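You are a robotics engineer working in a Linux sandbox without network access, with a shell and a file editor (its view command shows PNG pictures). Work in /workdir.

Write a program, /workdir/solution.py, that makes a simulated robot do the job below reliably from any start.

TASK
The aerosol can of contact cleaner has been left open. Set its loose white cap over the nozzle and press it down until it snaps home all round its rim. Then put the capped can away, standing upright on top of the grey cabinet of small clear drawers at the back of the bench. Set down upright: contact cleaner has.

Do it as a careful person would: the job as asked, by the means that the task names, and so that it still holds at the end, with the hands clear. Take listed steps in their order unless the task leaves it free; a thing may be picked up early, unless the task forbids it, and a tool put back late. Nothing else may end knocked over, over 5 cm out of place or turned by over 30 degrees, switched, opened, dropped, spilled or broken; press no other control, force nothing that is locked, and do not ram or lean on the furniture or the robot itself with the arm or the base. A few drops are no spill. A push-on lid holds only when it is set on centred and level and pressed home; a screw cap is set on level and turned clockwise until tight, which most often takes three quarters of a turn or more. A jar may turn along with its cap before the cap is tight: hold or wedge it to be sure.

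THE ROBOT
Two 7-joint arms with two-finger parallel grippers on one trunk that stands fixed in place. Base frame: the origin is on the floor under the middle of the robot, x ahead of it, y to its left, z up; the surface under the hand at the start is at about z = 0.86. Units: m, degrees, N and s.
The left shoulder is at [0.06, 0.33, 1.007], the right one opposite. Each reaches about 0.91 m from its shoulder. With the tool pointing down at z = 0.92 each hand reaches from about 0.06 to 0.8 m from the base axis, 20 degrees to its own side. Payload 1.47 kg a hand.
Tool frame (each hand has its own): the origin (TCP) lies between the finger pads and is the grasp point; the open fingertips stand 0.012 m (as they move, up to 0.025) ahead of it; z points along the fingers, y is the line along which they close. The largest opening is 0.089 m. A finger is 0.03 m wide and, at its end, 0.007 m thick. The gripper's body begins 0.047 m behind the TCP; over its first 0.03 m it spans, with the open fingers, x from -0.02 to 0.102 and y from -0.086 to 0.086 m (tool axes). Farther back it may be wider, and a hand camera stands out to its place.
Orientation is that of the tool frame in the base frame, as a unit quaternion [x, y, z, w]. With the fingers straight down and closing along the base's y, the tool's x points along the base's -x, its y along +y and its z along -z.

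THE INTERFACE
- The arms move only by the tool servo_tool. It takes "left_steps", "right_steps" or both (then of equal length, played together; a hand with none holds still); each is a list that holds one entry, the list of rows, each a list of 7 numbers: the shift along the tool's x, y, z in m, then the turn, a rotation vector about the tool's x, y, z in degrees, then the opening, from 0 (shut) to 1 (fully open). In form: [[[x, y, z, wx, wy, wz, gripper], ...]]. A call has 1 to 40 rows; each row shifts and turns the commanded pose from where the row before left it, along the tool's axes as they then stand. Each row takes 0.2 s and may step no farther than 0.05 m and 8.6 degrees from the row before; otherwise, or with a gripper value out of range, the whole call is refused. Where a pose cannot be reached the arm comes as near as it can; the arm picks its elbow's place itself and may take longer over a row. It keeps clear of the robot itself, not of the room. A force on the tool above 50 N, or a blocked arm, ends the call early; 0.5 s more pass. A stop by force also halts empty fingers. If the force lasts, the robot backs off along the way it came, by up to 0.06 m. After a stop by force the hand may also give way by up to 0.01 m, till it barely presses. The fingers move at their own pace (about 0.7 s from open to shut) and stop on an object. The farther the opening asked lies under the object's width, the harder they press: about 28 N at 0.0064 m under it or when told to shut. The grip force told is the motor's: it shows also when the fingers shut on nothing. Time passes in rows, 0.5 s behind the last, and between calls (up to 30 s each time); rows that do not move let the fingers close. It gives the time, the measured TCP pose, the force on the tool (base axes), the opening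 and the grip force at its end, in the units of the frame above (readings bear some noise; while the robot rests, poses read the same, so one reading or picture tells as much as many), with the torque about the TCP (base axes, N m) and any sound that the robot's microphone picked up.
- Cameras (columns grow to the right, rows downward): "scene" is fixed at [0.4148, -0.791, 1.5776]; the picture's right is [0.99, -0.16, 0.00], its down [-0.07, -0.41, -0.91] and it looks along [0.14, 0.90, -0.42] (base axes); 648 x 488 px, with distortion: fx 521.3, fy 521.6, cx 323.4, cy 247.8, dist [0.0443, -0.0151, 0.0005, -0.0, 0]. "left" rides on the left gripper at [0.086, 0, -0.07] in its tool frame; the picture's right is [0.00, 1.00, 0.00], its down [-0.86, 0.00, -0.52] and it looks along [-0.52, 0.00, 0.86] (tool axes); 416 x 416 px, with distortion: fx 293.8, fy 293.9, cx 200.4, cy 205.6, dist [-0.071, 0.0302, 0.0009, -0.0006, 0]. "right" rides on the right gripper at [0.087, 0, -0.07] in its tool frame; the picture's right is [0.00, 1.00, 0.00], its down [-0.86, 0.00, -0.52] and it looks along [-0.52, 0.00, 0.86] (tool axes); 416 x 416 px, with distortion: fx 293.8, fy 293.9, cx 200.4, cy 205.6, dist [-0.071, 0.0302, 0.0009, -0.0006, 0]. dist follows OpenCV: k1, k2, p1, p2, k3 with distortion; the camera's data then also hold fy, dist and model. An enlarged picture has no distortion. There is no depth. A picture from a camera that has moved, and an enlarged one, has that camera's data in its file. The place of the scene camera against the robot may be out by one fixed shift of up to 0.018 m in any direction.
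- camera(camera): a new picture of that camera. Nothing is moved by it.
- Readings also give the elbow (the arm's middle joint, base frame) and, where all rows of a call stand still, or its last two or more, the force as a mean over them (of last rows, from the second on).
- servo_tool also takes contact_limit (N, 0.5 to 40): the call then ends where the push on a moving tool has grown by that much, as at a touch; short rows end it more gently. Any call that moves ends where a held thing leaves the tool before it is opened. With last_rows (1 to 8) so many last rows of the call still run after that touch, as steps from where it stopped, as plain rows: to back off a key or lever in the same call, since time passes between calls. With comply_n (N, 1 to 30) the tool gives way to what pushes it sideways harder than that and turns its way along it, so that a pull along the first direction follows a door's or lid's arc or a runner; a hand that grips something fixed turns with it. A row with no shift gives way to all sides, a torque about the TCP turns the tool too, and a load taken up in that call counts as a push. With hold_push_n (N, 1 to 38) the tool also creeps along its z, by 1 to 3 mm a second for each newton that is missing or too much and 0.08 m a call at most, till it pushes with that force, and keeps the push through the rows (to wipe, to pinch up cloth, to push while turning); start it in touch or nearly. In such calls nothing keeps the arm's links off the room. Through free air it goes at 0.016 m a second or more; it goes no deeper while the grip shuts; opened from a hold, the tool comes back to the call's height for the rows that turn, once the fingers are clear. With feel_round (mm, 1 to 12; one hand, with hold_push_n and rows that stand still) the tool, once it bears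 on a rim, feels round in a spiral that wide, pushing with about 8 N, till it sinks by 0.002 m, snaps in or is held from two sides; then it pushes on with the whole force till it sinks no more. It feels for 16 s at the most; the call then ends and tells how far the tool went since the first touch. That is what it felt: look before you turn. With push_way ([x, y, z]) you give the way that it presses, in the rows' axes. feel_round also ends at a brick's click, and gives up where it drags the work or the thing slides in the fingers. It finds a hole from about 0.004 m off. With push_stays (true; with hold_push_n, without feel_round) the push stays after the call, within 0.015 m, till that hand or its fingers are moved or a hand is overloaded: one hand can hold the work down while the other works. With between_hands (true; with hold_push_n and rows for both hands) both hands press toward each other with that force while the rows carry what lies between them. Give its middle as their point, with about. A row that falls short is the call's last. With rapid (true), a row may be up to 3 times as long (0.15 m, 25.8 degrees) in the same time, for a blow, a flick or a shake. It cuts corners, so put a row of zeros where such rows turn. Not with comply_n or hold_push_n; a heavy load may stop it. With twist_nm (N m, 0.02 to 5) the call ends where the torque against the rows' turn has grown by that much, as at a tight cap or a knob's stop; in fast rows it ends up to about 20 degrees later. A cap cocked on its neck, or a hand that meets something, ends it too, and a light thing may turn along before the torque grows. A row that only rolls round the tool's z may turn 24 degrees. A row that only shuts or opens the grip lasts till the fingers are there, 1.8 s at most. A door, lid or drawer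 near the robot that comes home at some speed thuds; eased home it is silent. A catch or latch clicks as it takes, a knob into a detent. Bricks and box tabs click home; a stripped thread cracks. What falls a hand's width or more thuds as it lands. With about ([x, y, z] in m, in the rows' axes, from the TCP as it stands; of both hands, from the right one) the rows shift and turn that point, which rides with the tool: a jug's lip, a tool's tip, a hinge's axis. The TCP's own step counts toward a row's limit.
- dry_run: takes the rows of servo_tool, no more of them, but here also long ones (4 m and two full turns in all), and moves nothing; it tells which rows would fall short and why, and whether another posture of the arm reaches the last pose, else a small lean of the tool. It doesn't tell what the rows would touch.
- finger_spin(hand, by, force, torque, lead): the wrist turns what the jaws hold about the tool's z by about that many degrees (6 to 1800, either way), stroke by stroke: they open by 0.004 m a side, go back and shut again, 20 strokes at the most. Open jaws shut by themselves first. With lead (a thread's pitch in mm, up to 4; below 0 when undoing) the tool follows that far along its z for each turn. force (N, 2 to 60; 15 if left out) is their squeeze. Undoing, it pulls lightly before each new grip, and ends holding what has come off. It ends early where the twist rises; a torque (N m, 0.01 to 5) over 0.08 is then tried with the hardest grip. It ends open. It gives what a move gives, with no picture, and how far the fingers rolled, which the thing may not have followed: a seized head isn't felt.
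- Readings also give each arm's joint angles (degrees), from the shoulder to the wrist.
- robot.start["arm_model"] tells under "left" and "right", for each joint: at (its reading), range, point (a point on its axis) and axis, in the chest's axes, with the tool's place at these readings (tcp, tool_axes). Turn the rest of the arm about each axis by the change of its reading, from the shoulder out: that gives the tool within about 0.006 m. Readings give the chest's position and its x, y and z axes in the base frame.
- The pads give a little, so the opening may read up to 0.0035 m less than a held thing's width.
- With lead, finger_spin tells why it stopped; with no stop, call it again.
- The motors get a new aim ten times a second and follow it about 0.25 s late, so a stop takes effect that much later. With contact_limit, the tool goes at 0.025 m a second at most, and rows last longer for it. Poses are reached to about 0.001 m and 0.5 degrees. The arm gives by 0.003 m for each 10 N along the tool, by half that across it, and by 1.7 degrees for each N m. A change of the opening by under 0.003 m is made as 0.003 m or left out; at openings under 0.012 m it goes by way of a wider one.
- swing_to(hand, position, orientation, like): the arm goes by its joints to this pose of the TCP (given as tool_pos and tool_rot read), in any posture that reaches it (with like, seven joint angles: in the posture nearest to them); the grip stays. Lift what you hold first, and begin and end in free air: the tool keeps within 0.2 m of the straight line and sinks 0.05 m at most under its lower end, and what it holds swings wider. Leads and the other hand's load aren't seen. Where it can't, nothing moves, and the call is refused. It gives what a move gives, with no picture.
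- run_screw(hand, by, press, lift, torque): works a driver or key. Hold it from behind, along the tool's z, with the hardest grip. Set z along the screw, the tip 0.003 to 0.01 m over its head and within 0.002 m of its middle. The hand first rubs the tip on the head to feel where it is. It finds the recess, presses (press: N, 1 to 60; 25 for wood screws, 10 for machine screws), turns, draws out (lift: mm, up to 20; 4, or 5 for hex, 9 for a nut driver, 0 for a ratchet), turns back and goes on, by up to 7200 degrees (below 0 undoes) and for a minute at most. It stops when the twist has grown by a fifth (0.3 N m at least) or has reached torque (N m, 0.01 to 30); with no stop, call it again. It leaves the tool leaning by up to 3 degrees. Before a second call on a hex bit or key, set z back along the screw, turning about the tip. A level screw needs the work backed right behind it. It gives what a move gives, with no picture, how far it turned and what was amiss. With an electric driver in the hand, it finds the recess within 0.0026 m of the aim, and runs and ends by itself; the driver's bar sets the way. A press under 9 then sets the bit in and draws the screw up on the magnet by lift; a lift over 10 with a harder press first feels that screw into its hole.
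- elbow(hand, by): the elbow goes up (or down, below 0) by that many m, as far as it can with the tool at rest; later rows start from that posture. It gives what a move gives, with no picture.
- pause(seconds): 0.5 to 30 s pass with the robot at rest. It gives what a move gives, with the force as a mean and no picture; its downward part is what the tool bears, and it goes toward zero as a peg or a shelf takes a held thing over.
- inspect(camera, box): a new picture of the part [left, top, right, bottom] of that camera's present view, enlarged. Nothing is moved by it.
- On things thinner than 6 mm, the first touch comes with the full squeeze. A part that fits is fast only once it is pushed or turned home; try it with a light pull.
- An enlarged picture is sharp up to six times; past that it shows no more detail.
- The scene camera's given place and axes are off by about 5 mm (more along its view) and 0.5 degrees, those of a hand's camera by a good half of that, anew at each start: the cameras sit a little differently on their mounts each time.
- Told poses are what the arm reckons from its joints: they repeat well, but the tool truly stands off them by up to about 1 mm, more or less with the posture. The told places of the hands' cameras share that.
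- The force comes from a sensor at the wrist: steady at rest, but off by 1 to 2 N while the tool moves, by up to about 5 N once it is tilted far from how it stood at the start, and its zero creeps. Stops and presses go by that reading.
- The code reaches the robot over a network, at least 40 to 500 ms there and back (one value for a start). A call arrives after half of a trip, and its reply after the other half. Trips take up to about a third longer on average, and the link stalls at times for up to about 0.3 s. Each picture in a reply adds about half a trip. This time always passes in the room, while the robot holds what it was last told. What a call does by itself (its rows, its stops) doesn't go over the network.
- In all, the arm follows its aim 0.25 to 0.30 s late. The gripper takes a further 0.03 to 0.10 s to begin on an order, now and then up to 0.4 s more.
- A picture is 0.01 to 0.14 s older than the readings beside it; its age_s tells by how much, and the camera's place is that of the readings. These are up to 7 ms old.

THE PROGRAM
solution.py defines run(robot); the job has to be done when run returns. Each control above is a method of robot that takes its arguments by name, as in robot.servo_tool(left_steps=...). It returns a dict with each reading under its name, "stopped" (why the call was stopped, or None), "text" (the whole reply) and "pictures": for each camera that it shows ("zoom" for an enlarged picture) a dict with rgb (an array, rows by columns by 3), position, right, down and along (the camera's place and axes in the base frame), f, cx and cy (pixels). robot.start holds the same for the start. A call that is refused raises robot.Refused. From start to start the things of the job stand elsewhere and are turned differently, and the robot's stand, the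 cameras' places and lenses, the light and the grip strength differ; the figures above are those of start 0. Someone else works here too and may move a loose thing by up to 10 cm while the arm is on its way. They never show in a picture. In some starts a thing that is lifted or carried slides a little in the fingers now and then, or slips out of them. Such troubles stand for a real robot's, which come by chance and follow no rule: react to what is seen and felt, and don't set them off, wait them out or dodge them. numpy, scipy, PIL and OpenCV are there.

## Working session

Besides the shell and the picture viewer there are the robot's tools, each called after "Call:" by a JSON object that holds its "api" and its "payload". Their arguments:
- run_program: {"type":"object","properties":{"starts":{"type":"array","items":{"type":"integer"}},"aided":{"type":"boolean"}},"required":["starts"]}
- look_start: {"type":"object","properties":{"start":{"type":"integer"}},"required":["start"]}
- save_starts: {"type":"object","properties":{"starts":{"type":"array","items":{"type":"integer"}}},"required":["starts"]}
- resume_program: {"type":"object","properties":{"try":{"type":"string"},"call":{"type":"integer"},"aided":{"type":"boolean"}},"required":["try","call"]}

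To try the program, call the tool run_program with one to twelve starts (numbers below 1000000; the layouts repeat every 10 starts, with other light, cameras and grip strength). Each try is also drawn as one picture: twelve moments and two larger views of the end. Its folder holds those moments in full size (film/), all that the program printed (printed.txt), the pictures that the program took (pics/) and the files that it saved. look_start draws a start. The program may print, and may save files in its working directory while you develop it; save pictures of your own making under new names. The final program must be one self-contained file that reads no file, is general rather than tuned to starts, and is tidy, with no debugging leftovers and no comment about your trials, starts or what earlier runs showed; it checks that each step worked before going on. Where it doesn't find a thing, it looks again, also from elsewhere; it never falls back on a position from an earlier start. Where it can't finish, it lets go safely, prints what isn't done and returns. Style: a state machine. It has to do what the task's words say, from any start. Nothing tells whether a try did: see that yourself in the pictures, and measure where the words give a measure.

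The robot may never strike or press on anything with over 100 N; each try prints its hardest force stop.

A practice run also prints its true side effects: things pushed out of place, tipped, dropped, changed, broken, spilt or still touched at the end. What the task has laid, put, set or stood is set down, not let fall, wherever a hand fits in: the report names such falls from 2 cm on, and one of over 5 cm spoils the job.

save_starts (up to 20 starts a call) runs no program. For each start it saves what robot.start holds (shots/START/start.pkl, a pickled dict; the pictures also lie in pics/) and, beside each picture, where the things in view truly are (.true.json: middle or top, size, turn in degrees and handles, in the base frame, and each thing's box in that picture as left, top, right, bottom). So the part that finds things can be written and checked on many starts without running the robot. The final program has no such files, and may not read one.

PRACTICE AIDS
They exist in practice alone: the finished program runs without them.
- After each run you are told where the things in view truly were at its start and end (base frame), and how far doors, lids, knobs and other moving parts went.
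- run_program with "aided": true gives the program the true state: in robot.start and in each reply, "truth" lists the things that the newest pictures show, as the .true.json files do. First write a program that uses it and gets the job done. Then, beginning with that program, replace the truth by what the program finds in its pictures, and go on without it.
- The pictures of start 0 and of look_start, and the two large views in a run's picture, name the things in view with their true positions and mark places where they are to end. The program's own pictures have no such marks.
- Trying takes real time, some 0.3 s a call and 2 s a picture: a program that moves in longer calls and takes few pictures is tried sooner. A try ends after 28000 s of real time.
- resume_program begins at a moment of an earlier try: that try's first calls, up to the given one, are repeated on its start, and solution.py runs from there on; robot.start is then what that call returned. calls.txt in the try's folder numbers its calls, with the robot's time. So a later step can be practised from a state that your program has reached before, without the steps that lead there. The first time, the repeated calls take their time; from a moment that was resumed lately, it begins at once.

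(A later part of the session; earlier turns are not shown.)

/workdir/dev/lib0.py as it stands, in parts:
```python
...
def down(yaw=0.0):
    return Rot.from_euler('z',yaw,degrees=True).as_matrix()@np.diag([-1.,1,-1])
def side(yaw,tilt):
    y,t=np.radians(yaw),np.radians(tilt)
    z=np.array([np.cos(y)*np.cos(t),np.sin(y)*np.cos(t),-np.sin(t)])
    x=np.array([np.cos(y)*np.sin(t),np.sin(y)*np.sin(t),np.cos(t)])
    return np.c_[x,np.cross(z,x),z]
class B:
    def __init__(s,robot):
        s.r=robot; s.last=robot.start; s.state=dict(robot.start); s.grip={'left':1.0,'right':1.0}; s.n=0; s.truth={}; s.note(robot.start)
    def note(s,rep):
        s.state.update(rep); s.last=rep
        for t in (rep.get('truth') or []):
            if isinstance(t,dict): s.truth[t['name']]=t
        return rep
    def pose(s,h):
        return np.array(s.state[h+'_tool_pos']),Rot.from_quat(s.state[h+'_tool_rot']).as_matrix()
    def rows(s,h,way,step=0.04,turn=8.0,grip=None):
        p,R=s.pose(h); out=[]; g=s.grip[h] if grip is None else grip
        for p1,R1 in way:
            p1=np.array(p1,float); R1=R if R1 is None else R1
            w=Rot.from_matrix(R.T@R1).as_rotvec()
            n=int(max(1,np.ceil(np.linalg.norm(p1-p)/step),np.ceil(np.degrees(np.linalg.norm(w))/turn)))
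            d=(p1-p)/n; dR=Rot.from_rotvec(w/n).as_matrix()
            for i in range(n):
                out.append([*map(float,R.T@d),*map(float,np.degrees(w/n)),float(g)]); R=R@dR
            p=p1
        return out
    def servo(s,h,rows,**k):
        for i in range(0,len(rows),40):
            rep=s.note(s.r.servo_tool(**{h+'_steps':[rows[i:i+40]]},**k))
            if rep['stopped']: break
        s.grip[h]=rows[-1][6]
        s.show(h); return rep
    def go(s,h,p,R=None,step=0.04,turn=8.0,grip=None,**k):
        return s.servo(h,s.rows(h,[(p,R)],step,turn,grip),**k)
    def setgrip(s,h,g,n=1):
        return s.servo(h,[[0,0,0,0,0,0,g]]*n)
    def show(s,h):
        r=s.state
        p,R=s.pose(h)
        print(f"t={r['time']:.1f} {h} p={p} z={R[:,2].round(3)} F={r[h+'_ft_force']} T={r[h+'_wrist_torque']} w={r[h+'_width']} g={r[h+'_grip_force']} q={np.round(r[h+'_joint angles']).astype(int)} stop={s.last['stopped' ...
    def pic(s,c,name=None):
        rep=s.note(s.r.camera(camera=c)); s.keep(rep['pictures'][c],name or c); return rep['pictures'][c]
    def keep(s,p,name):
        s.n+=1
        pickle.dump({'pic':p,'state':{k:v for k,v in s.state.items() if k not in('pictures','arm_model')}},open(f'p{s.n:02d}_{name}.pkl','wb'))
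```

View /workdir/runs/002_start0/film.png

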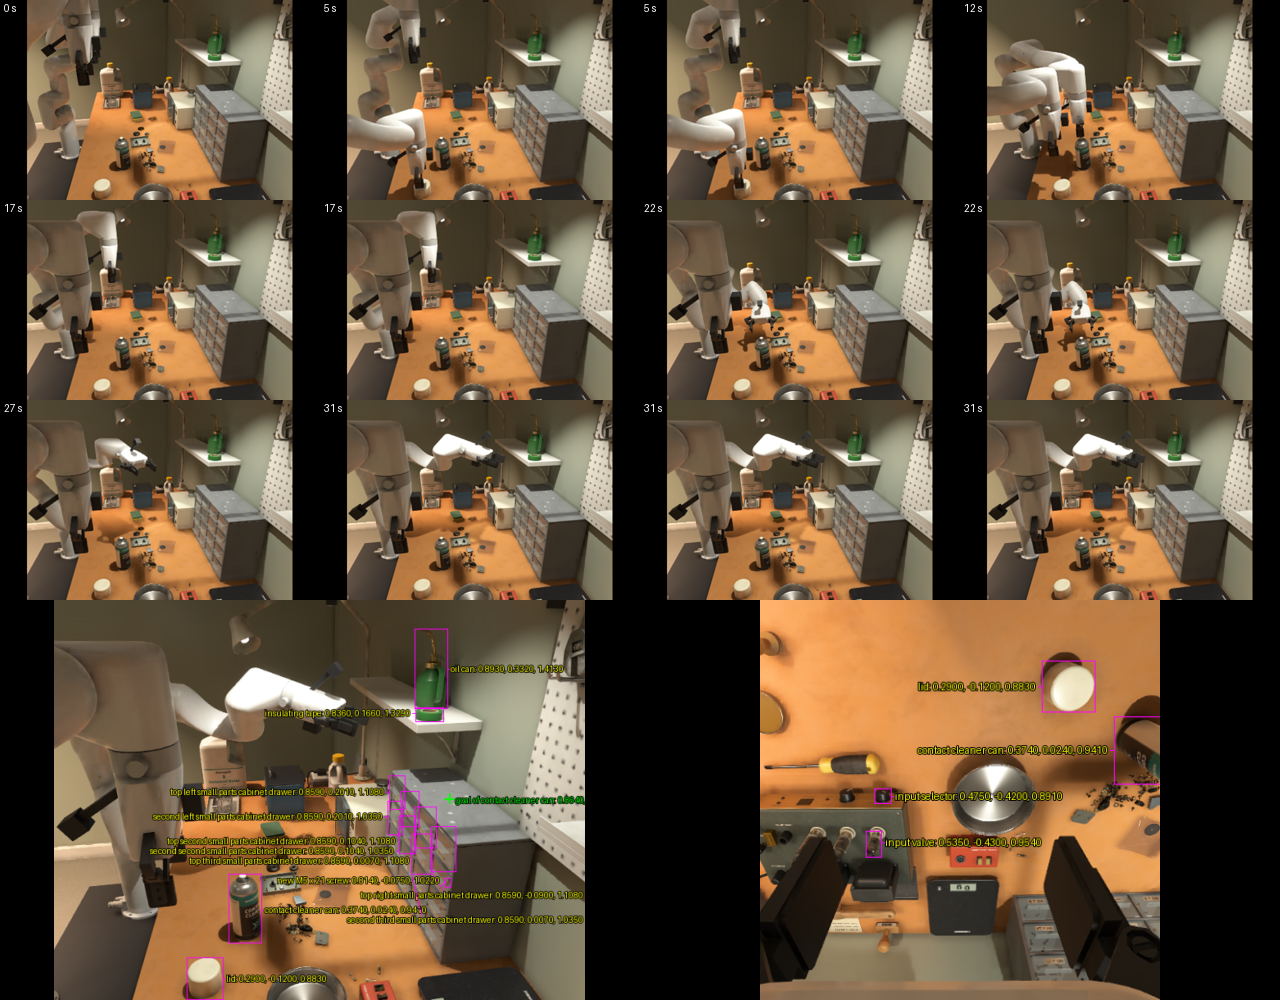

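```bash
cd /workdir; cat > dev/mont.py <<'EOF'
import sys,cv2,numpy as np,os
out=sys.argv[1]; cols=int(sys.argv[2]); H=int(sys.argv[3]); ims=[]
for f in sys.argv[4:]:
    im=cv2.imread(f); im=cv2.resize(im,(int(im.shape[1]*H/im.shape[0]),H),interpolation=cv2.INTER_AREA if im.shape[0]>H else cv2.INTER_CUBIC)
    cv2.putText(im,os.path.basename(f)[:-4],(3,14),0,0.45,(0,255,255),1); ims.append(im)
rows=[np.hstack(ims[i:i+cols]) for i in range(0,len(ims),cols)]
W=max(r.shape[1] for r in rows)
cv2.imwrite(out,np.vstack([np.pad(r,((0,0),(0,W-r.shape[1]),(0,0))) for r in rows]))
EOF
P=runs/002_start0/pics; python3 dev/mont.py view/a.png 4 416 $P/002_right.png $P/004_right.png $P/008_left.png $P/011_left.png $P/017_left.png $P/023_left.png $P/025_left.png
```

```text
(no output)
```

View /workdir/view/a.png

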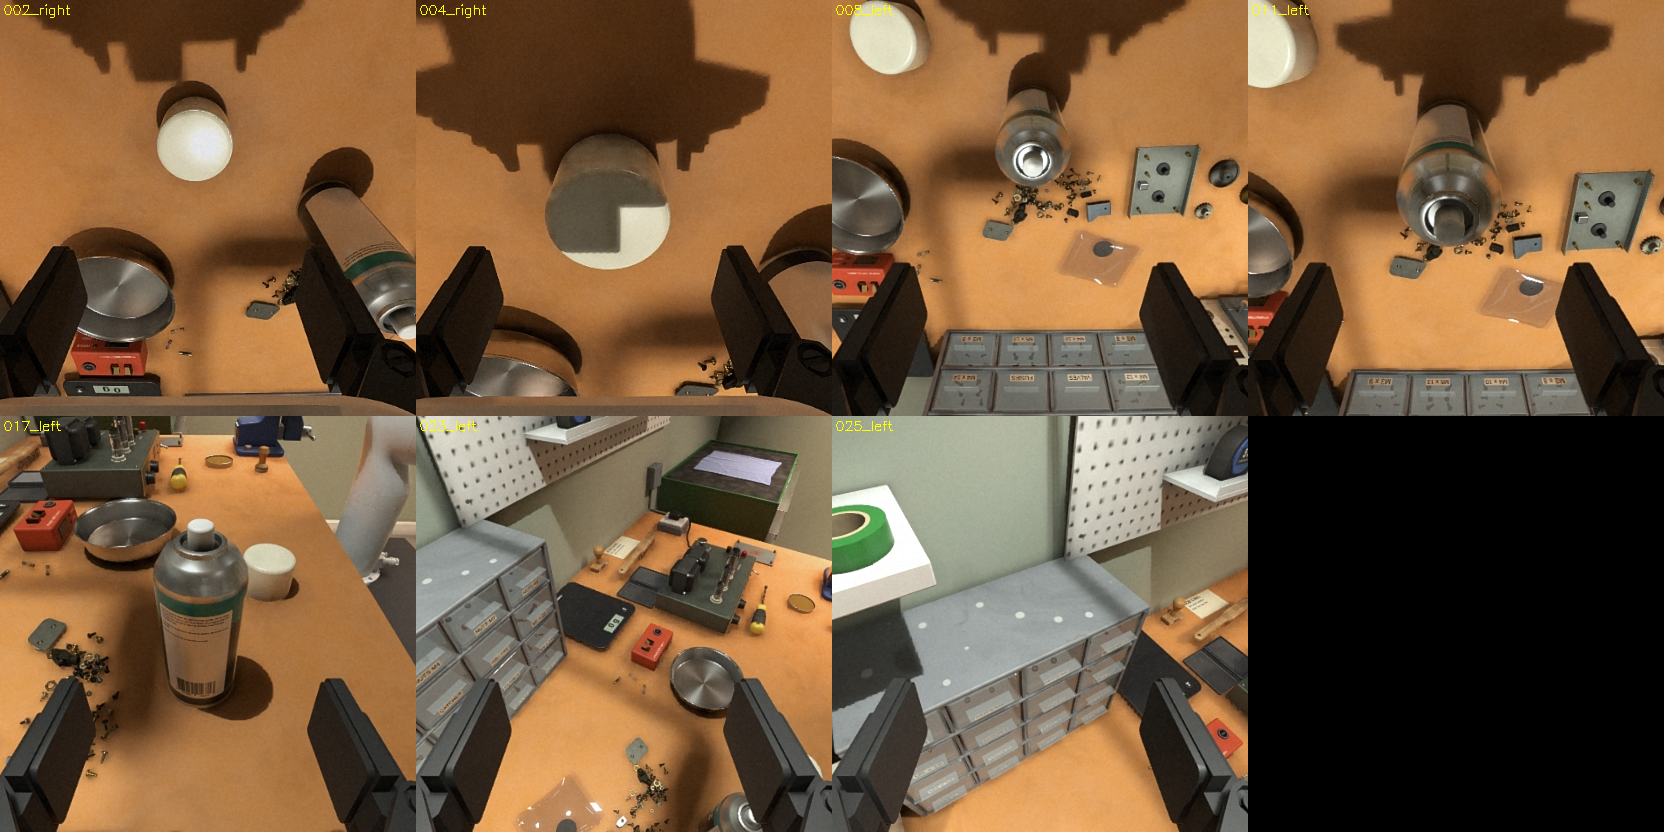

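```bash
cd /workdir/dev; cat > e2.py <<'EOF'
def extra(rep):
    t=rep['text'].split('\n')
    print('   ',[l for l in t if not l.startswith(('left','right','chest','time'))])
def run(robot):
    b=B(robot)
    can=np.array(b.truth['contact cleaner can']['centre'])
    cap=np.array([0.29,-0.12,0.883])
    R=side(-90,-10)
    p=np.array([can[0],can[1]+0.17,0.98])
    rep=b.note(robot.swing_to(hand='left',position=list(p+[0,0.03,0.15]),orientation=list(Rot.from_matrix(side(-90,0)).as_quat()),like=[0,0,0,150,90,75,-143]))
    b.go('left',p,side(-90,0))
    b.pic('left','side')
    rep=b.note(robot.inspect(camera='left',box=[130,20,270,160])); print(rep['pictures'].keys()); z=rep['pictures']['zoom']; print({k:(v.shape if k=='rgb' else v) for k,v in z.items()}); b.keep(z,'zoom')
    b.go('right',[cap[0],cap[1],0.95],down(0))
    b.go('right',[cap[0],cap[1],0.888],down(0),step=0.02)
    b.pic('right','pre')
    extra(b.setgrip('right',0.0))
    b.pic('right','held')
    b.go('right',[cap[0],cap[1],1.08],down(0))
    b.go('right',[can[0],can[1],1.07],down(0))
    b.go('right',[can[0],can[1],1.06],down(0))
    b.pic('right','over'); b.pic('left','over')
    extra(b.go('right',[can[0],can[1],0.99],down(0),step=0.004,contact_limit=3))
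    b.pic('right','touch'); b.pic('left','touch'); print(b.truth['lid'],b.truth['contact cleaner can'])
    for i in range(12):
        extra(b.servo('right',[[0,0,0.001,0,0,0,0]]+[[0,0,0,0,0,0,0]]*2))
        if b.state['right_ft_force'][2]>35: break
    b.pic('right','pressed'); b.pic('left','pressed'); print(b.truth['lid'],b.truth['contact cleaner can'])
    extra(b.setgrip('right',1.0))
    b.go('right',[can[0],can[1],1.1],down(0))
    b.pic('right','after'); b.pic('left','after'); print(b.truth['lid'],b.truth['contact cleaner can'])
    rep=b.note(robot.inspect(camera='left',box=[130,20,270,160])); b.keep(rep['pictures']['zoom'],'zoom')
EOF
cat lib0.py e2.py > ../solution.py
```

```text
(no output)
```

Call:
{"api": "run_program", "payload": {"starts": [0], "aided": true}}

```text
start 0: the program ran to its end; ended at 52 s after 36 calls; force stops 0; side effects: none; picture: runs/003_start0/film.png
truly, at the start (base frame, m): contact cleaner can middle [0.374, 0.024, 0.941], turned 51.0 degrees; small parts cabinet top top [0.864, 0.055, 1.16], turned -90.0 degrees
truly, at the end (base frame, m): contact cleaner can middle [0.375, 0.025, 0.941], turned 51.0 degrees; small parts cabinet top top [0.864, 0.055, 1.16], turned -90.0 degrees; lid middle [0.375, 0.025, 1.013], turned -85.0 degrees; stripped tape transport middle [0.465, 0.2, 0.868], turned -87.0 degrees; drive pulley middle [0.45, 0.285, 0.867], turned -90.0 degrees; 3 x 6 mm tapping screw middle [0.458, 0.114, 0.862], turned -98.0 degrees; 3 x 8 mm tapping screw middle [0.452, 0.102, 0.862], turned 169.0 degrees; 3 x 6 mm tapping screw middle [0.453, 0.084, 0.862], turned -22.0 degrees; 2.5 x 6 mm flange screw middle [0.465, 0.09, 0.863], turned -97.0 degrees; 3 x 6 mm countersunk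 screw middle [0.448, 0.077, 0.862], turned 124.0 degrees; thin panel nut middle [0.474, 0.094, 0.861], turned -70.0 degrees; 3 x 8 mm tapping screw middle [0.466, 0.085, 0.862], turned 119.0 degrees; catch block middle [0.483, 0.098, 0.864], turned -74.0 degrees; 3 x 8 mm tapping screw middle [0.456, 0.075, 0.862], turned -160.0 degrees; 3 x 8 mm tapping screw middle [0.467, 0.08, 0.862], turned 120.0 degrees; channel bracket middle [0.509, 0.119, 0.864], turned -81.0 degrees
truly, parts that move: joint yoke turns from -40 (shut) to 40 (open) degrees: 2.2 at the start, 2.2 to 2.2 on the way, 2.2 at the end
[-0.07, -0.01, 0.0] w=0.0656 g=27.4 q=[  43   -1    6  110    0   71 -132] stop=None {} []
    []
t=34.1 right p=[0.3745 0.0243 1.0163] z=[ 0.002  0.002 -1.   ] F=[-1.4, -0.9, 8.8] T=[-0.11, 0.04, 0.0] w=0.0656 g=28.0 q=[  43   -1    6  110    0   71 -132] stop=None {} []
    []
t=35.7 right p=[0.3743 0.0243 1.0162] z=[ 0.006  0.006 -1.   ] F=[-0.2, 0.0, 9.6] T=[-0.11, 0.02, 0.0] w=0.0656 g=27.7 q=[  43   -1    6  110    0   71 -132] stop=None {} []
    []
t=37.3 right p=[0.3745 0.0244 1.0161] z=[ 0.006  0.006 -1.   ] F=[-1.6, -0.4, 11.2] T=[-0.09, 0.03, 0.0] w=0.0656 g=28.2 q=[  43   -1    6  110    0   70 -132] stop=None {} []
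    []
t=38.9 right p=[0.374  0.0242 1.015 ] z=[ 0.006  0.004 -1.   ] F=[-1.1, -0.9, 11.6] T=[-0.17, 0.05, 0.01] w=0.0656 g=27.3 q=[  43   -1    6  110    0   70 -132] stop=None {} []
    ['heard: snap']
t=40.5 right p=[0.3743 0.0245 1.0151] z=[ 0.004  0.002 -1.   ] F=[-2.7, -2.7, 13.8] T=[-0.19, 0.08, 0.0] w=0.0656 g=28.3 q=[  43   -1    6  110    0   71 -132] stop=None {} []
    []
t=42.0 right p=[0.3743 0.0244 1.015 ] z=[ 0.006  0.004 -1.   ] F=[-3.0, -1.9, 14.9] T=[-0.2, 0.07, -0.01] w=0.0656 g=27.8 q=[  43   -1    6  110    0   70 -132] stop=None {} []
    []
t=43.6 right p=[0.3743 0.0245 1.015 ] z=[ 0.006  0.004 -1.   ] F=[-1.6, -1.9, 16.2] T=[-0.23, 0.07, 0.01] w=0.0656 g=27.6 q=[  43   -1    6  110    0   70 -131] stop=None {} []
    []
t=45.2 right p=[0.3745 0.0247 1.015 ] z=[ 0.006  0.006 -1.   ] F=[-3.4, -2.5, 17.8] T=[-0.22, 0.08, -0.01] w=0.0656 g=27.8 q=[  43   -1    6  110    0   70 -132] stop=None {} []
    []
{'name': 'lid', 'centre': [0.375, 0.025, 1.013], 'size': [0.066, 0.066, 0.046], 'yaw': -85.0, 'tilt': 0, 'foot_top_z': [0.99, 1.036]} {'name': 'contact cleaner can', 'centre': [0.375, 0.025, 0.941], 'size': [0.066, 0.066, 0.162], 'yaw': 51.0, 'tilt': 0, 'foot_top_z': [0.86, 1.022]}
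t=48.3 right p=[0.3745 0.0246 1.0149] z=[ 0.008  0.004 -1.   ] F=[-0.1, 0.3, 0.5] T=[-0.05, -0.02, 0.01] w=0.0883 g=0.1 q=[  43   -1    6  110    0   70 -131] stop=None {} []
    []
t=49.9 right p=[0.3736 0.0238 1.0901] z=[-0.006 -0.004 -1.   ] F=[-0.4, -0.1, 0.2] T=[-0.01, -0.05, 0.0] w=0.0883 g=0.0 q=[  42    0    6   97    0   84 -132] stop=None {} []
{'name': 'lid', 'centre': [0.375, 0.025, 1.013], 'size': [0.066, 0.066, 0.046], 'yaw': -85.0, 'tilt': 0, 'foot_top_z': [0.99, 1.036]} {'name': 'contact cleaner can', 'centre': [0.375, 0.025, 0.941], 'size': [0.066, 0.066, 0.162], 'yaw': 51.0, 'tilt': 0, 'foot_top_z': [0.86, 1.021]}
```

```bash
cd /workdir/runs/003_start0; grep -v "^    \[\]" printed.txt | cut -c1-420 | sed 's/q=.*stop/stop/' | head -24; ls pics | grep png | tr '\n' ' '; cd pics; python3 ../../../dev/mont.py ../../../view/a.png 4 380 $(ls *.png | grep -v 000_ | grep -v scene)
```

```text
t=5.0 left p=[0.3739 0.194  0.9798] z=[ 0.006 -1.     0.002] F=[0.6, 0.0, 0.7] T=[0.18, 0.01, -0.16] w=0.089 g=0.1 stop=None {} []
dict_keys(['zoom'])
{'position': array([0.3727, 0.2644, 1.0662]), 'right': array([-1.    , -0.0039, -0.0001]), 'down': array([-0.002 ,  0.5144, -0.8575]), 'along': array([ 0.0033, -0.8575, -0.5144]), 'f': 839.8, 'cx': 208.8, 'cy': 546.4, 'age_s': 0.026, 'rgb': (416, 416, 3)}
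t=9.5 right p=[ 0.2893 -0.1195  0.9509] z=[-0.002 -0.002 -1.   ] F=[-0.2, 0.0, 0.4] T=[0.0, -0.02, 0.01] w=0.089 g=0.1 stop=None {} []
t=11.2 right p=[ 0.29   -0.1197  0.8875] z=[-0.002 -0.002 -1.   ] F=[0.0, 0.0, 0.2] T=[0.0, 0.0, 0.0] w=0.089 g=0.1 stop=None {} []
t=14.0 right p=[ 0.2902 -0.1203  0.8888] z=[ 0.002  0.004 -1.   ] F=[-0.7, -0.4, 3.5] T=[-0.03, -0.01, 0.02] w=0.0595 g=25.4 stop=None {} []
t=16.7 right p=[ 0.2902 -0.1193  1.0787] z=[ 0.002 -0.002 -1.   ] F=[-0.3, 0.2, 0.3] T=[-0.06, -0.03, 0.0] w=0.0595 g=24.7 stop=None {} []
t=18.9 right p=[0.3739 0.0238 1.0692] z=[-0.002  0.    -1.   ] F=[-0.3, -0.3, -0.3] T=[0.05, -0.04, 0.0] w=0.0592 g=24.3 stop=None {} []
t=20.0 right p=[0.374  0.0241 1.0604] z=[-0.002  0.    -1.   ] F=[-0.3, 0.1, 0.3] T=[-0.02, -0.05, 0.0] w=0.0592 g=24.7 stop=None {} []
t=24.9 right p=[0.3744 0.024  1.0165] z=[-0.002 -0.002 -1.   ] F=[-0.4, 0.1, 1.1] T=[-0.02, -0.06, 0.0] w=0.0656 g=27.5 stopped in row 13 (right hand): the force on the tool changed by as much as was asked; the commanded pose now lies on the row's line, as far along as the tool got {} []
    ["stopped in row 13 (right hand): the force on the tool changed by as much as was asked; the commanded pose now lies on the row's line, as far along as the tool got"]
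{'name': 'lid', 'centre': [0.374, 0.024, 1.014], 'size': [0.066, 0.066, 0.046], 'yaw': -84.0, 'tilt': 0, 'foot_top_z': [0.991, 1.037]} {'name': 'contact cleaner can', 'centre': [0.374, 0.024, 0.941], 'size': [0.066, 0.066, 0.162], 'yaw': 51.0, 'tilt': 0, 'foot_top_z': [0.86, 1.021]}
t=27.8 right p=[0.3744 0.0241 1.0165] z=[-0.002  0.    -1.   ] F=[-0.3, 0.3, 2.6] T=[-0.01, -0.05, 0.0] w=0.0656 g=27.8 stop=None {} []
t=29.4 right p=[0.3744 0.0241 1.0164] z=[ 0.  0. -1.] F=[-0.7, 0.0, 4.5] T=[-0.04, -0.06, 0.0] w=0.0656 g=28.2 stop=None {} []
t=30.9 right p=[0.3744 0.0243 1.0164] z=[ 0.002  0.002 -1.   ] F=[-0.8, -0.6, 6.0] T=[-0.06, 0.01, 0.0] w=0.0656 g=27.7 stop=None {} []
t=32.5 right p=[0.3743 0.0241 1.0163] z=[ 0.002  0.004 -1.   ] F=[-0.9, 0.6, 7.1] T=[-0.07, -0.01, 0.0] w=0.0656 g=27.4 stop=None {} []
t=34.1 right p=[0.3745 0.0243 1.0163] z=[ 0.002  0.002 -1.   ] F=[-1.4, -0.9, 8.8] T=[-0.11, 0.04, 0.0] w=0.0656 g=28.0 stop=None {} []
t=35.7 right p=[0.3743 0.0243 1.0162] z=[ 0.006  0.006 -1.   ] F=[-0.2, 0.0, 9.6] T=[-0.11, 0.02, 0.0] w=0.0656 g=27.7 stop=None {} []
t=37.3 right p=[0.3745 0.0244 1.0161] z=[ 0.006  0.006 -1.   ] F=[-1.6, -0.4, 11.2] T=[-0.09, 0.03, 0.0] w=0.0656 g=28.2 stop=None {} []
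t=38.9 right p=[0.374  0.0242 1.015 ] z=[ 0.006  0.004 -1.   ] F=[-1.1, -0.9, 11.6] T=[-0.17, 0.05, 0.01] w=0.0656 g=27.3 stop=None {} []
    ['heard: snap']
t=40.5 right p=[0.3743 0.0245 1.0151] z=[ 0.004  0.002 -1.   ] F=[-2.7, -2.7, 13.8] T=[-0.19, 0.08, 0.0] w=0.0656 g=28.3 stop=None {} []
t=42.0 right p=[0.3743 0.0244 1.015 ] z=[ 0.006  0.004 -1.   ] F=[-3.0, -1.9, 14.9] T=[-0.2, 0.07, -0.01] w=0.0656 g=27.8 stop=None {} []
t=43.6 right p=[0.3743 0.0245 1.015 ] z=[ 0.006  0.004 -1.   ] F=[-1.6, -1.9, 16.2] T=[-0.23, 0.07, 0.01] w=0.0656 g=27.6 stop=None {} []
000_left.png 000_right.png 000_scene.png 003_left.png 005_zoom.png 009_right.png 011_right.png 016_right.png 017_left.png 020_right.png 021_left.png 037_right.png 038_left.png 042_right.png 043_left.png 044_zoom.png 
```

View /workdir/view/a.png

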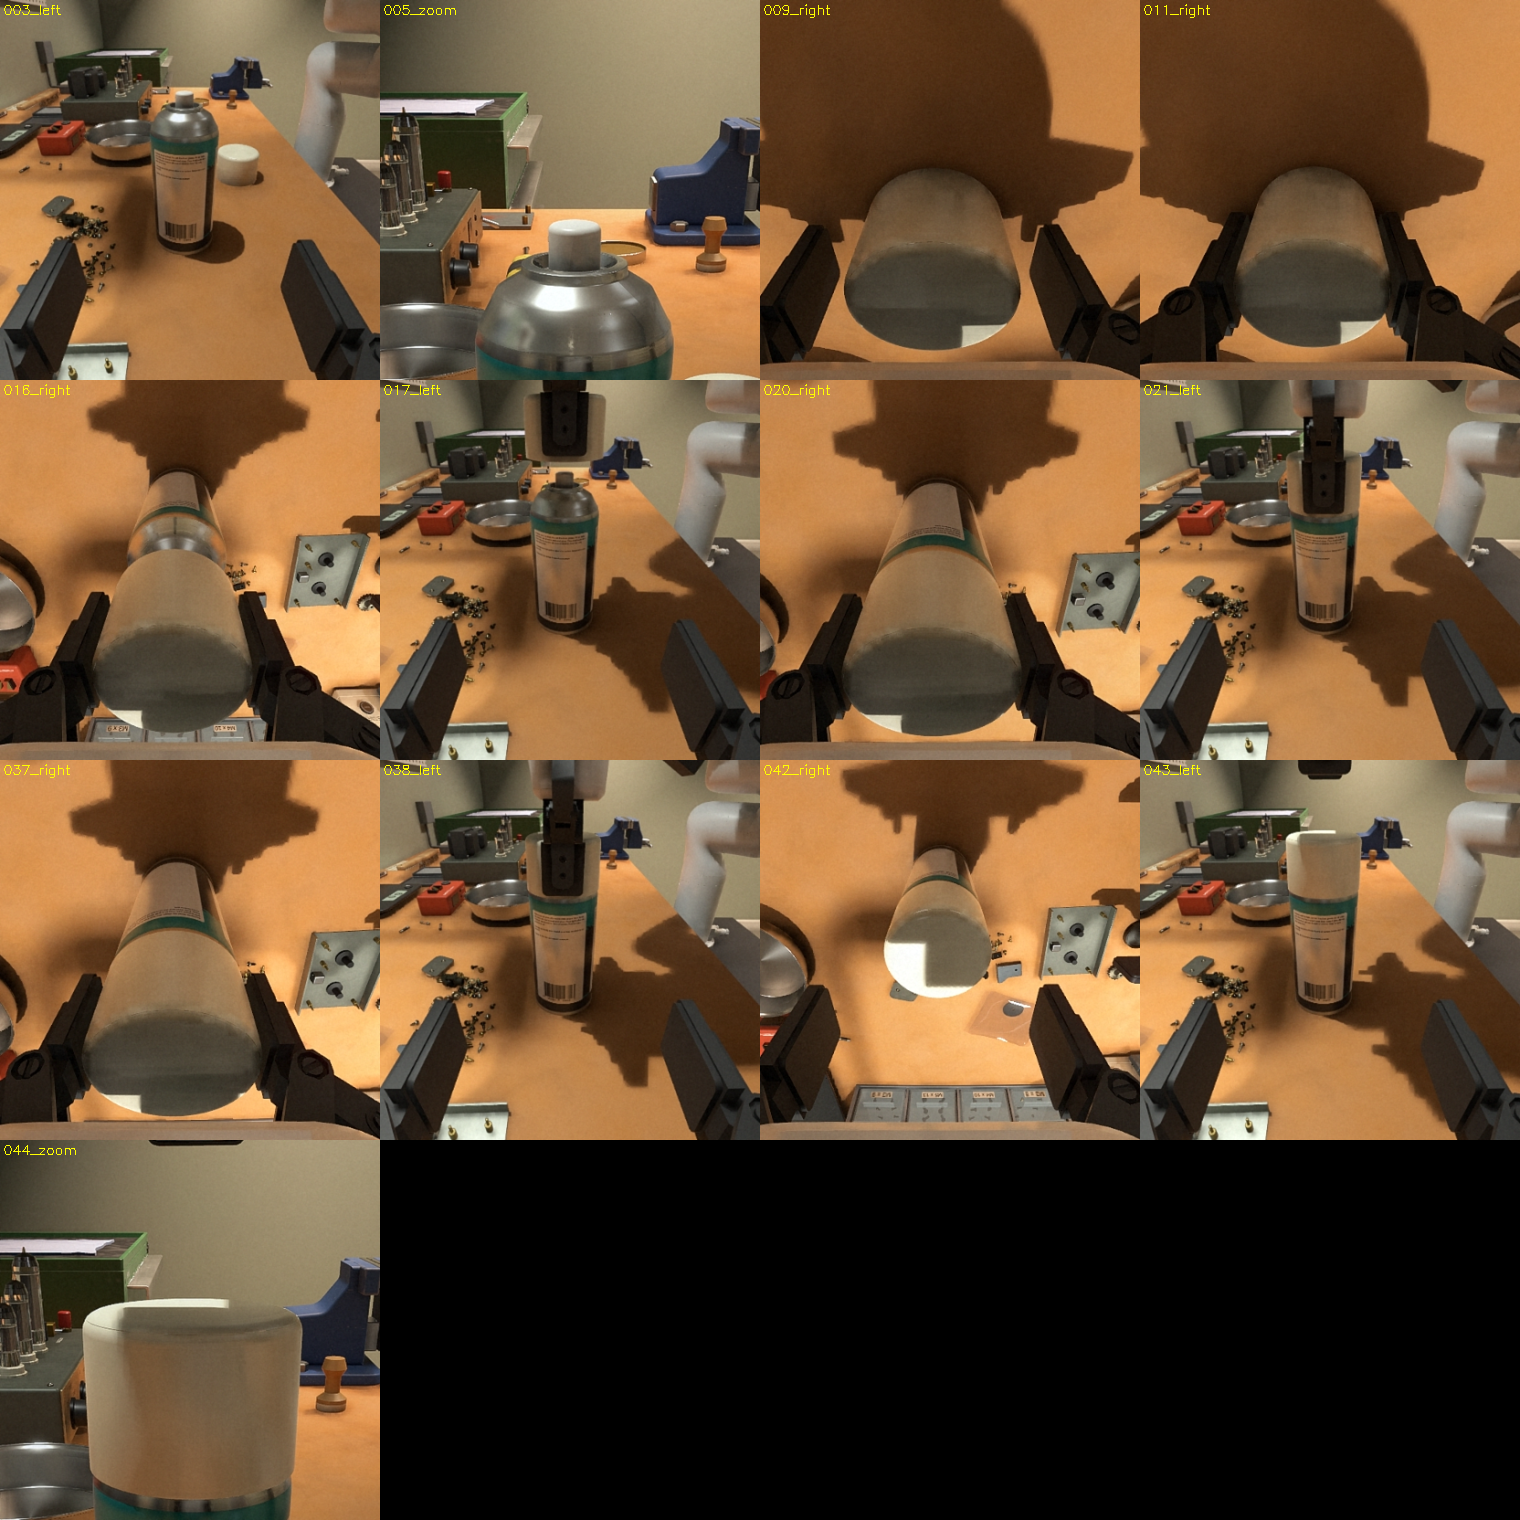

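```bash
cd /workdir/dev; tail -3 ../runs/003_start0/calls.txt | cut -c1-200; cat >> lib0.py <<'EOF'
def extra(rep):
    t=rep['text'].split('\n')
    e=[l for l in t if not l.startswith(('left','right','chest','time'))]
    if e: print('   ',e,[k for k in rep if not k.startswith(('left','right','chest','time'))])
EOF
sed -i 's/ q={np.round(r\[h+._joint angles.\]).astype(int)} stop={s.last\[.stopped.\]}".*/ q={np.round(r[h+'"'"'_joint angles'"'"']).astype(int)} stop={str(s.last['"'"'stopped'"'"'])[:70]}")/' lib0.py; grep -n "stop=" lib0.py
cat > e3.py <<'EOF'
def run(robot):
    b=B(robot)
    can=np.array([0.375,0.025])
    b.go('right',[can[0],can[1],1.075],down(0),grip=0.0)
    for dx,dy in [(0,0),(0.022,0),(-0.022,0),(0,0.024),(0,-0.024)]:
        b.go('right',[can[0]+dx,can[1]+dy,1.068],down(0))
        extra(b.go('right',[can[0]+dx,can[1]+dy,1.04],down(0),step=0.003,contact_limit=3))
        extra(b.servo('right',[[0,0,0,0,0,0,0]]*15,hold_push_n=32 if dx==dy else 22))
        b.pic('left','press'); print(b.truth['lid'],b.truth['contact cleaner can'])
        b.go('right',[can[0]+dx,can[1]+dy,1.068],down(0))
    b.go('right',[can[0],can[1],1.07],down(0),grip=1.0)
    b.setgrip('right',1.0)
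    b.go('right',[can[0],can[1],1.02],down(0),step=0.02)
    b.setgrip('right',0.7)
    for i in range(5):
        extra(b.servo('right',[[0,0,-0.001,0,0,0,0.7]]+[[0,0,0,0,0,0,0.7]]*2))
    b.pic('left','press'); print(b.truth['lid'],b.truth['contact cleaner can'])
    b.go('right',[can[0],can[1],1.02],down(0),step=0.002)
    b.setgrip('right',1.0)
EOF
cat lib0.py e3.py > ../solution.py
```

```text
34 50.4 s camera
35 51.0 s camera
36 51.7 s inspect
45:        print(f"t={r['time']:.1f} {h} p={p} z={R[:,2].round(3)} F={r[h+'_ft_force']} T={r[h+'_wrist_torque']} w={r[h+'_width']} g={r[h+'_grip_force']} q={np.round(r[h+'_joint angles']).astype(int)} stop={str(s.last['stopped'])[:70]}")
```

Call:
{"api": "resume_program", "payload": {"try": "runs/003_start0", "call": 36, "aided": true}}

```text
start 0: the program ran to its end; ended at 115 s after 38 calls; force stops 0; side effects: none; picture: runs/004_start0/film.png
truly, at the start (base frame, m): contact cleaner can middle [0.374, 0.024, 0.941], turned 51.0 degrees; small parts cabinet top top [0.864, 0.055, 1.16], turned -90.0 degrees
truly, at the end (base frame, m): contact cleaner can middle [0.375, 0.025, 0.941], turned 52.0 degrees; small parts cabinet top top [0.864, 0.055, 1.16], turned -90.0 degrees; lid middle [0.375, 0.025, 1.013], turned -84.0 degrees; stripped tape transport middle [0.465, 0.2, 0.868], turned -87.0 degrees; drive pulley middle [0.45, 0.285, 0.867], turned -90.0 degrees; 3 x 6 mm tapping screw middle [0.458, 0.114, 0.862], turned -98.0 degrees; 3 x 8 mm tapping screw middle [0.452, 0.102, 0.862], turned 169.0 degrees; 2.5 x 6 mm tapping screw middle [0.462, 0.101, 0.862], turned -58.0 degrees; 3 x 6 mm tapping screw middle [0.465, 0.097, 0.862], turned -79.0 degrees; 3 x 6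 mm tapping screw middle [0.453, 0.084, 0.862], turned -22.0 degrees; 2.5 x 6 mm flange screw middle [0.465, 0.09, 0.863], turned -97.0 degrees; 3 x 8 mm tapping screw middle [0.452, 0.045, 0.862], turned -12.0 degrees; 3 x 6 mm countersunk screw middle [0.448, 0.077, 0.862], turned 124.0 degrees; 3 x 6 mm flange screw middle [0.455, 0.062, 0.862], turned 58.0 degrees; 3 x 8 mm tapping screw middle [0.466, 0.085, 0.862], turned 119.0 degrees; catch block middle [0.483, 0.098, 0.864], turned -74.0 degrees
truly, parts that move: joint yoke turns from -40 (shut) to 40 (open) degrees: 2.2 at the start, 2.2 to 2.2 on the way, 2.2 at the end
op_z': [0.989, 1.043]} {'name': 'contact cleaner can', 'centre': [0.374, 0.015, 0.944], 'size': [0.066, 0.066, 0.162], 'yaw': 50.0, 'tilt': 7, 'foot_top_z': [0.858, 1.03]}
t=96.9 right p=[ 0.3743 -0.0009  1.0624] z=[-0.006 -0.004 -1.   ] F=[0.0, 1.4, 14.4] T=[0.01, -0.2, 0.03] w=0.0 g=22.3 q=[  39   -4    7  106    1   79 -134] stop=None
t=98.6 right p=[0.3736 0.0232 1.0596] z=[-0.006 -0.018 -1.   ] F=[-0.3, 0.1, 0.1] T=[-0.02, -0.04, 0.0] w=0.0883 g=0.0 q=[  40   -1    9  102    0   79 -132] stop=None
t=99.8 right p=[0.3736 0.0232 1.0597] z=[-0.006 -0.018 -1.   ] F=[-0.2, 0.2, 0.1] T=[-0.03, -0.04, -0.01] w=0.0883 g=0.0 q=[  40   -1    9  102    0   79 -132] stop=None
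t=101.1 right p=[0.3746 0.0249 1.0195] z=[-0.004  0.004 -1.   ] F=[-0.5, -0.2, 0.3] T=[0.02, -0.07, 0.0] w=0.0883 g=0.0 q=[  39   -1    9  109    0   72 -132] stop=None
t=102.5 right p=[0.375  0.0254 1.0197] z=[-0.004  0.002 -1.   ] F=[-0.5, -0.8, 0.3] T=[0.0, -0.05, -0.01] w=0.0656 g=10.9 q=[  39    0    9  109    0   72 -132] stop=None
t=104.1 right p=[0.375  0.0253 1.0202] z=[-0.004  0.004 -1.   ] F=[-0.3, -0.1, -0.1] T=[0.01, -0.05, -0.01] w=0.0656 g=10.7 q=[  39   -1    9  109    0   72 -132] stop=None
t=105.7 right p=[0.3752 0.0254 1.0217] z=[-0.004  0.004 -1.   ] F=[-0.6, 0.2, -2.0] T=[-0.03, -0.08, -0.01] w=0.0656 g=11.3 q=[  39   -1    9  109    0   72 -132] stop=None
t=107.3 right p=[0.3752 0.0254 1.0221] z=[-0.004  0.004 -1.   ] F=[-0.4, 0.2, -2.1] T=[-0.04, -0.06, -0.01] w=0.0656 g=10.7 q=[  39   -1    9  108    0   72 -132] stop=None
t=108.8 right p=[0.3753 0.0253 1.0237] z=[-0.004  0.004 -1.   ] F=[-0.3, -0.1, -1.8] T=[0.01, -0.04, 0.0] w=0.0656 g=10.9 q=[  39   -1    9  108    0   72 -132] stop=None
t=110.4 right p=[0.3751 0.025  1.0244] z=[-0.004  0.004 -1.   ] F=[-0.3, 0.0, -1.7] T=[-0.01, -0.05, 0.0] w=0.0656 g=11.4 q=[  39   -1    9  108    0   72 -132] stop=None
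{'name': 'lid', 'centre': [0.375, 0.025, 1.013], 'size': [0.066, 0.066, 0.046], 'yaw': -84.0, 'tilt': 0, 'foot_top_z': [0.99, 1.036]} {'name': 'contact cleaner can', 'centre': [0.375, 0.025, 0.941], 'size': [0.066, 0.066, 0.162], 'yaw': 51.0, 'tilt': 0, 'foot_top_z': [0.86, 1.022]}
t=112.7 right p=[0.3755 0.0251 1.0258] z=[ 0.002  0.006 -1.   ] F=[-0.2, -2.0, 8.1] T=[-0.12, 0.06, 0.0] w=0.0656 g=13.0 q=[  39   -1    9  108    0   72 -132] stop=None
t=114.7 right p=[0.3755 0.025  1.0258] z=[ 0.002  0.006 -1.   ] F=[0.2, 0.2, 0.1] T=[-0.04, 0.03, -0.01] w=0.089 g=0.1 q=[  39   -1    9  108    0   72 -132] stop=None
```

```bash
cd /workdir/runs/004_start0; cut -c1-330 printed.txt | sed "s/q=.*stop/stop/; s/'size': [^]]*], //g; s/'name': //g" | head -42
```

```text
t=53.6 right p=[0.3751 0.0241 1.0745] z=[ 0.004  0.002 -1.   ] F=[-0.5, 0.0, -0.1] T=[0.0, -0.07, 0.0] w=0.0 g=20.8 stop=None
t=54.8 right p=[0.3746 0.025  1.0688] z=[ 0.004  0.002 -1.   ] F=[-0.4, 0.0, 0.4] T=[-0.01, -0.05, 0.0] w=0.0 g=21.0 stop=None
t=56.8 right p=[0.375  0.0254 1.0595] z=[ 0.  0. -1.] F=[0.0, 0.3, 0.4] T=[-0.03, -0.03, 0.01] w=0.0 g=22.5 stopped in row 5 (right hand): the force on the tool changed by as muc
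    ["stopped in row 5 (right hand): the force on the tool changed by as much as was asked; the commanded pose now lies on the row's line, as far along as the tool got"] ['stopped', 'text', 'stopped in row 5 (right hand)', 'truth', 'pictures']
t=60.8 right p=[0.3757 0.0269 1.0593] z=[ 0.006  0.018 -1.   ] F=[-3.9, -4.9, 31.9] T=[-0.14, 0.28, 0.05] w=0.0 g=21.8 stop=None
{'lid', 'centre': [0.375, 0.026, 1.013], 'yaw': -85.0, 'tilt': 1, 'foot_top_z': [0.99, 1.036]} {'contact cleaner can', 'centre': [0.375, 0.026, 0.941], 'yaw': 51.0, 'tilt': 0, 'foot_top_z': [0.86, 1.022]}
t=62.6 right p=[0.3754 0.0262 1.0592] z=[ 0.002 -0.006 -1.   ] F=[-0.2, 0.9, 17.9] T=[-0.02, -0.01, 0.0] w=0.0 g=22.0 stop=None
t=63.8 right p=[0.3955 0.0245 1.0632] z=[-0.01  -0.004 -1.   ] F=[-2.6, 0.2, 13.7] T=[-0.01, 0.23, -0.01] w=0.0 g=22.1 stop=None
t=65.3 right p=[0.3953 0.0231 1.0636] z=[-0.008 -0.008 -1.   ] F=[-1.1, 0.1, 1.9] T=[0.0, -0.05, 0.0] w=0.0 g=22.1 stopped in row 3 (right hand): the force on the tool changed by as muc
    ["stopped in row 3 (right hand): the force on the tool changed by as much as was asked; the commanded pose now lies on the row's line, as far along as the tool got"] ['stopped', 'text', 'stopped in row 3 (right hand)', 'truth', 'pictures']
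t=69.3 right p=[0.3949 0.025  1.0627] z=[-0.006  0.004 -1.   ] F=[-4.2, 0.1, 23.1] T=[0.01, 0.39, -0.01] w=0.0 g=21.6 stop=None
{'lid', 'centre': [0.392, 0.024, 1.015], 'yaw': -85.0, 'tilt': 6, 'foot_top_z': [0.989, 1.042]} {'contact cleaner can', 'centre': [0.384, 0.025, 0.944], 'yaw': 51.0, 'tilt': 6, 'foot_top_z': [0.858, 1.029]}
t=71.1 right p=[0.3968 0.0242 1.0631] z=[-0.006 -0.006 -1.   ] F=[-2.9, 0.0, 15.9] T=[0.04, 0.24, 0.0] w=0.0 g=21.9 stop=None
t=72.5 right p=[0.3555 0.0242 1.0634] z=[ 0.014 -0.004 -1.   ] F=[1.7, 0.2, 9.3] T=[-0.01, -0.18, 0.0] w=0.0 g=22.3 stop=None
t=73.9 right p=[0.3551 0.0241 1.0639] z=[ 0.01  -0.008 -1.   ] F=[0.7, 0.3, 2.1] T=[-0.05, -0.03, -0.01] w=0.0 g=21.9 stopped in row 3 (right hand): the force on the tool changed by as muc
    ["stopped in row 3 (right hand): the force on the tool changed by as much as was asked; the commanded pose now lies on the row's line, as far along as the tool got"] ['stopped', 'text', 'stopped in row 3 (right hand)', 'truth', 'pictures']
t=77.9 right p=[0.3576 0.0246 1.0623] z=[ 0.03   0.004 -1.   ] F=[3.8, 0.1, 21.3] T=[0.01, -0.46, 0.0] w=0.0 g=21.7 stop=None
{'lid', 'centre': [0.36, 0.024, 1.015], 'yaw': -85.0, 'tilt': 6, 'foot_top_z': [0.989, 1.041]} {'contact cleaner can', 'centre': [0.367, 0.025, 0.943], 'yaw': 50.0, 'tilt': 6, 'foot_top_z': [0.858, 1.028]}
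t=79.7 right p=[0.3522 0.0244 1.0638] z=[-0.004  0.    -1.   ] F=[2.4, 0.4, 17.5] T=[-0.03, -0.36, -0.01] w=0.0 g=22.4 stop=None
t=80.9 right p=[0.3739 0.0478 1.062 ] z=[-0.014 -0.006 -1.   ] F=[0.7, -0.7, 11.5] T=[-0.1, -0.21, -0.01] w=0.0 g=21.8 stop=None
t=82.4 right p=[0.3737 0.0482 1.0628] z=[-0.02  -0.012 -1.   ] F=[-0.5, -0.5, 2.3] T=[-0.02, -0.15, -0.01] w=0.0 g=21.6 stopped in row 3 (right hand): the force on the tool changed by as muc
    ["stopped in row 3 (right hand): the force on the tool changed by as much as was asked; the commanded pose now lies on the row's line, as far along as the tool got"] ['stopped', 'text', 'stopped in row 3 (right hand)', 'truth', 'pictures']
t=86.4 right p=[0.3743 0.0484 1.0617] z=[-0.002  0.002 -1.   ] F=[0.3, -1.2, 22.5] T=[-0.19, -0.16, 0.0] w=0.0 g=22.2 stop=None
{'lid', 'centre': [0.374, 0.045, 1.016], 'yaw': -85.0, 'tilt': 7, 'foot_top_z': [0.989, 1.043]} {'contact cleaner can', 'centre': [0.374, 0.036, 0.944], 'yaw': 50.0, 'tilt': 7, 'foot_top_z': [0.858, 1.03]}
t=88.2 right p=[0.3748 0.0487 1.062 ] z=[-0.01  -0.006 -1.   ] F=[0.5, -0.9, 14.4] T=[-0.11, -0.16, -0.01] w=0.0 g=22.2 stop=None
t=89.6 right p=[0.3732 0.0009 1.0626] z=[-0.004 -0.004 -1.   ] F=[-0.2, 0.5, 5.3] T=[0.01, -0.12, -0.02] w=0.0 g=21.2 stop=None
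t=91.0 right p=[0.3731 0.0012 1.0629] z=[ 0.    -0.002 -1.   ] F=[0.0, 0.4, 2.0] T=[0.0, -0.06, 0.0] w=0.0 g=21.4 stopped in row 3 (right hand): the force on the tool changed by as muc
    ["stopped in row 3 (right hand): the force on the tool changed by as much as was asked; the commanded pose now lies on the row's line, as far along as the tool got"] ['stopped', 'text', 'stopped in row 3 (right hand)', 'truth', 'pictures']
t=95.0 right p=[0.3745 0.0041 1.0618] z=[ 0.006  0.01  -1.   ] F=[-0.4, 1.8, 22.2] T=[0.12, 0.0, 0.0] w=0.0 g=22.4 stop=None
{'lid', 'centre': [0.374, 0.006, 1.016], 'yaw': -85.0, 'tilt': 7, 'foot_top_z': [0.989, 1.043]} {'contact cleaner can', 'centre': [0.374, 0.015, 0.944], 'yaw': 50.0, 'tilt': 7, 'foot_top_z': [0.858, 1.03]}
t=96.9 right p=[ 0.3743 -0.0009  1.0624] z=[-0.006 -0.004 -1.   ] F=[0.0, 1.4, 14.4] T=[0.01, -0.2, 0.03] w=0.0 g=22.3 stop=None
t=98.6 right p=[0.3736 0.0232 1.0596] z=[-0.006 -0.018 -1.   ] F=[-0.3, 0.1, 0.1] T=[-0.02, -0.04, 0.0] w=0.0883 g=0.0 stop=None
t=99.8 right p=[0.3736 0.0232 1.0597] z=[-0.006 -0.018 -1.   ] F=[-0.2, 0.2, 0.1] T=[-0.03, -0.04, -0.01] w=0.0883 g=0.0 stop=None
t=101.1 right p=[0.3746 0.0249 1.0195] z=[-0.004  0.004 -1.   ] F=[-0.5, -0.2, 0.3] T=[0.02, -0.07, 0.0] w=0.0883 g=0.0 stop=None
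t=102.5 right p=[0.375  0.0254 1.0197] z=[-0.004  0.002 -1.   ] F=[-0.5, -0.8, 0.3] T=[0.0, -0.05, -0.01] w=0.0656 g=10.9 stop=None
t=104.1 right p=[0.375  0.0253 1.0202] z=[-0.004  0.004 -1.   ] F=[-0.3, -0.1, -0.1] T=[0.01, -0.05, -0.01] w=0.0656 g=10.7 stop=None
t=105.7 right p=[0.3752 0.0254 1.0217] z=[-0.004  0.004 -1.   ] F=[-0.6, 0.2, -2.0] T=[-0.03, -0.08, -0.01] w=0.0656 g=11.3 stop=None
t=107.3 right p=[0.3752 0.0254 1.0221] z=[-0.004  0.004 -1.   ] F=[-0.4, 0.2, -2.1] T=[-0.04, -0.06, -0.01] w=0.0656 g=10.7 stop=None
t=108.8 right p=[0.3753 0.0253 1.0237] z=[-0.004  0.004 -1.   ] F=[-0.3, -0.1, -1.8] T=[0.01, -0.04, 0.0] w=0.0656 g=10.9 stop=None
t=110.4 right p=[0.3751 0.025  1.0244] z=[-0.004  0.004 -1.   ] F=[-0.3, 0.0, -1.7] T=[-0.01, -0.05, 0.0] w=0.0656 g=11.4 stop=None
{'lid', 'centre': [0.375, 0.025, 1.013], 'yaw': -84.0, 'tilt': 0, 'foot_top_z': [0.99, 1.036]} {'contact cleaner can', 'centre': [0.375, 0.025, 0.941], 'yaw': 51.0, 'tilt': 0, 'foot_top_z': [0.86, 1.022]}
t=112.7 right p=[0.3755 0.0251 1.0258] z=[ 0.002  0.006 -1.   ] F=[-0.2, -2.0, 8.1] T=[-0.12, 0.06, 0.0] w=0.0656 g=13.0 stop=None
```

```bash
cd /workdir/dev; python3 - <<'EOF'
s=open('lib0.py').read()
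s=s.replace("s.truth={}; s.note(robot.start)","s.truth={}; s.note(robot.start); s.cmd={h:s.pose(h) for h in('left','right')}")
s=s.replace("p,R=s.pose(h); out=[]","p,R=s.cmd[h]; out=[]")
s=s.replace("""        s.grip[h]=rows[-1][6]
""","""        s.grip[h]=rows[-1][6]
        p,R=s.cmd[h]
        for r in rows:
            p=p+R@r[:3]; R=R@Rot.from_rotvec(r[3:6],degrees=True).as_matrix()
        s.cmd[h]=(s.pose(h)[0],R) if rep['stopped'] else (p,R)
""")
s=s.replace("    def setgrip","""    def swing(s,h,p,R,like):
        rep=s.note(s.r.swing_to(hand=h,position=list(map(float,p)),orientation=list(map(float,Rot.from_matrix(R).as_quat())),like=like)); s.cmd[h]=(np.array(p),R); s.show(h); return rep
    def tr(s,*names):
        for n in names:
            t=s.truth.get({'cap':'lid','can':'contact cleaner can'}[n],{}); print('   ',n,t.get('centre'),t.get('tilt'),t.get('foot_top_z'),end='')
        print()
    def setgrip""")
s=s.replace("if e: print('   ',e,[k for k in rep if not k.startswith(('left','right','chest','time'))])","e=[x for x in e if not x.startswith('stopped in row')]\n    if e: print('   ',e)")
open('lib0.py','w').write(s)
EOF
cat > e4.py <<'EOF'
def run(robot):
    b=B(robot)
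    can=np.array(b.truth['contact cleaner can']['centre'])
    cap=np.array([0.29,-0.12,0.883])
    p=np.array([can[0],can[1]+0.17,0.98])
    b.swing('left',p+[0,0.03,0.15],side(-90,0),[0,0,0,150,90,75,-143])
    b.go('left',p,side(-90,0))
    b.go('right',[cap[0],cap[1],0.95],down(0))
    b.go('right',[cap[0],cap[1],0.888],down(0),step=0.02)
    for g in [0.76,0.72,0.68]:
        extra(b.setgrip('right',g))
    b.go('right',[cap[0],cap[1],1.08],down(0))
    for off in [(0,0),(0.002,0),(0.004,0),(-0.007,0),(0,0.002),(0,-0.004),(0,0.007)]:
        can=np.array(b.truth['contact cleaner can']['centre']); print('OFF',off)
        x,y=can[:2]+off
        b.go('right',[x,y,1.06],down(0))
        extra(b.go('right',[x,y,0.99],down(0),step=0.004,contact_limit=4))
        b.setgrip('right',0.68,3)
        b.pic('left','touch'); b.tr('cap','can')
        b.go('right',[x,y,1.06],down(0),step=0.01)
        b.pic('left','up'); b.tr('cap','can')
EOF
cat lib0.py e4.py > ../solution.py
```

```text
(no output)
```

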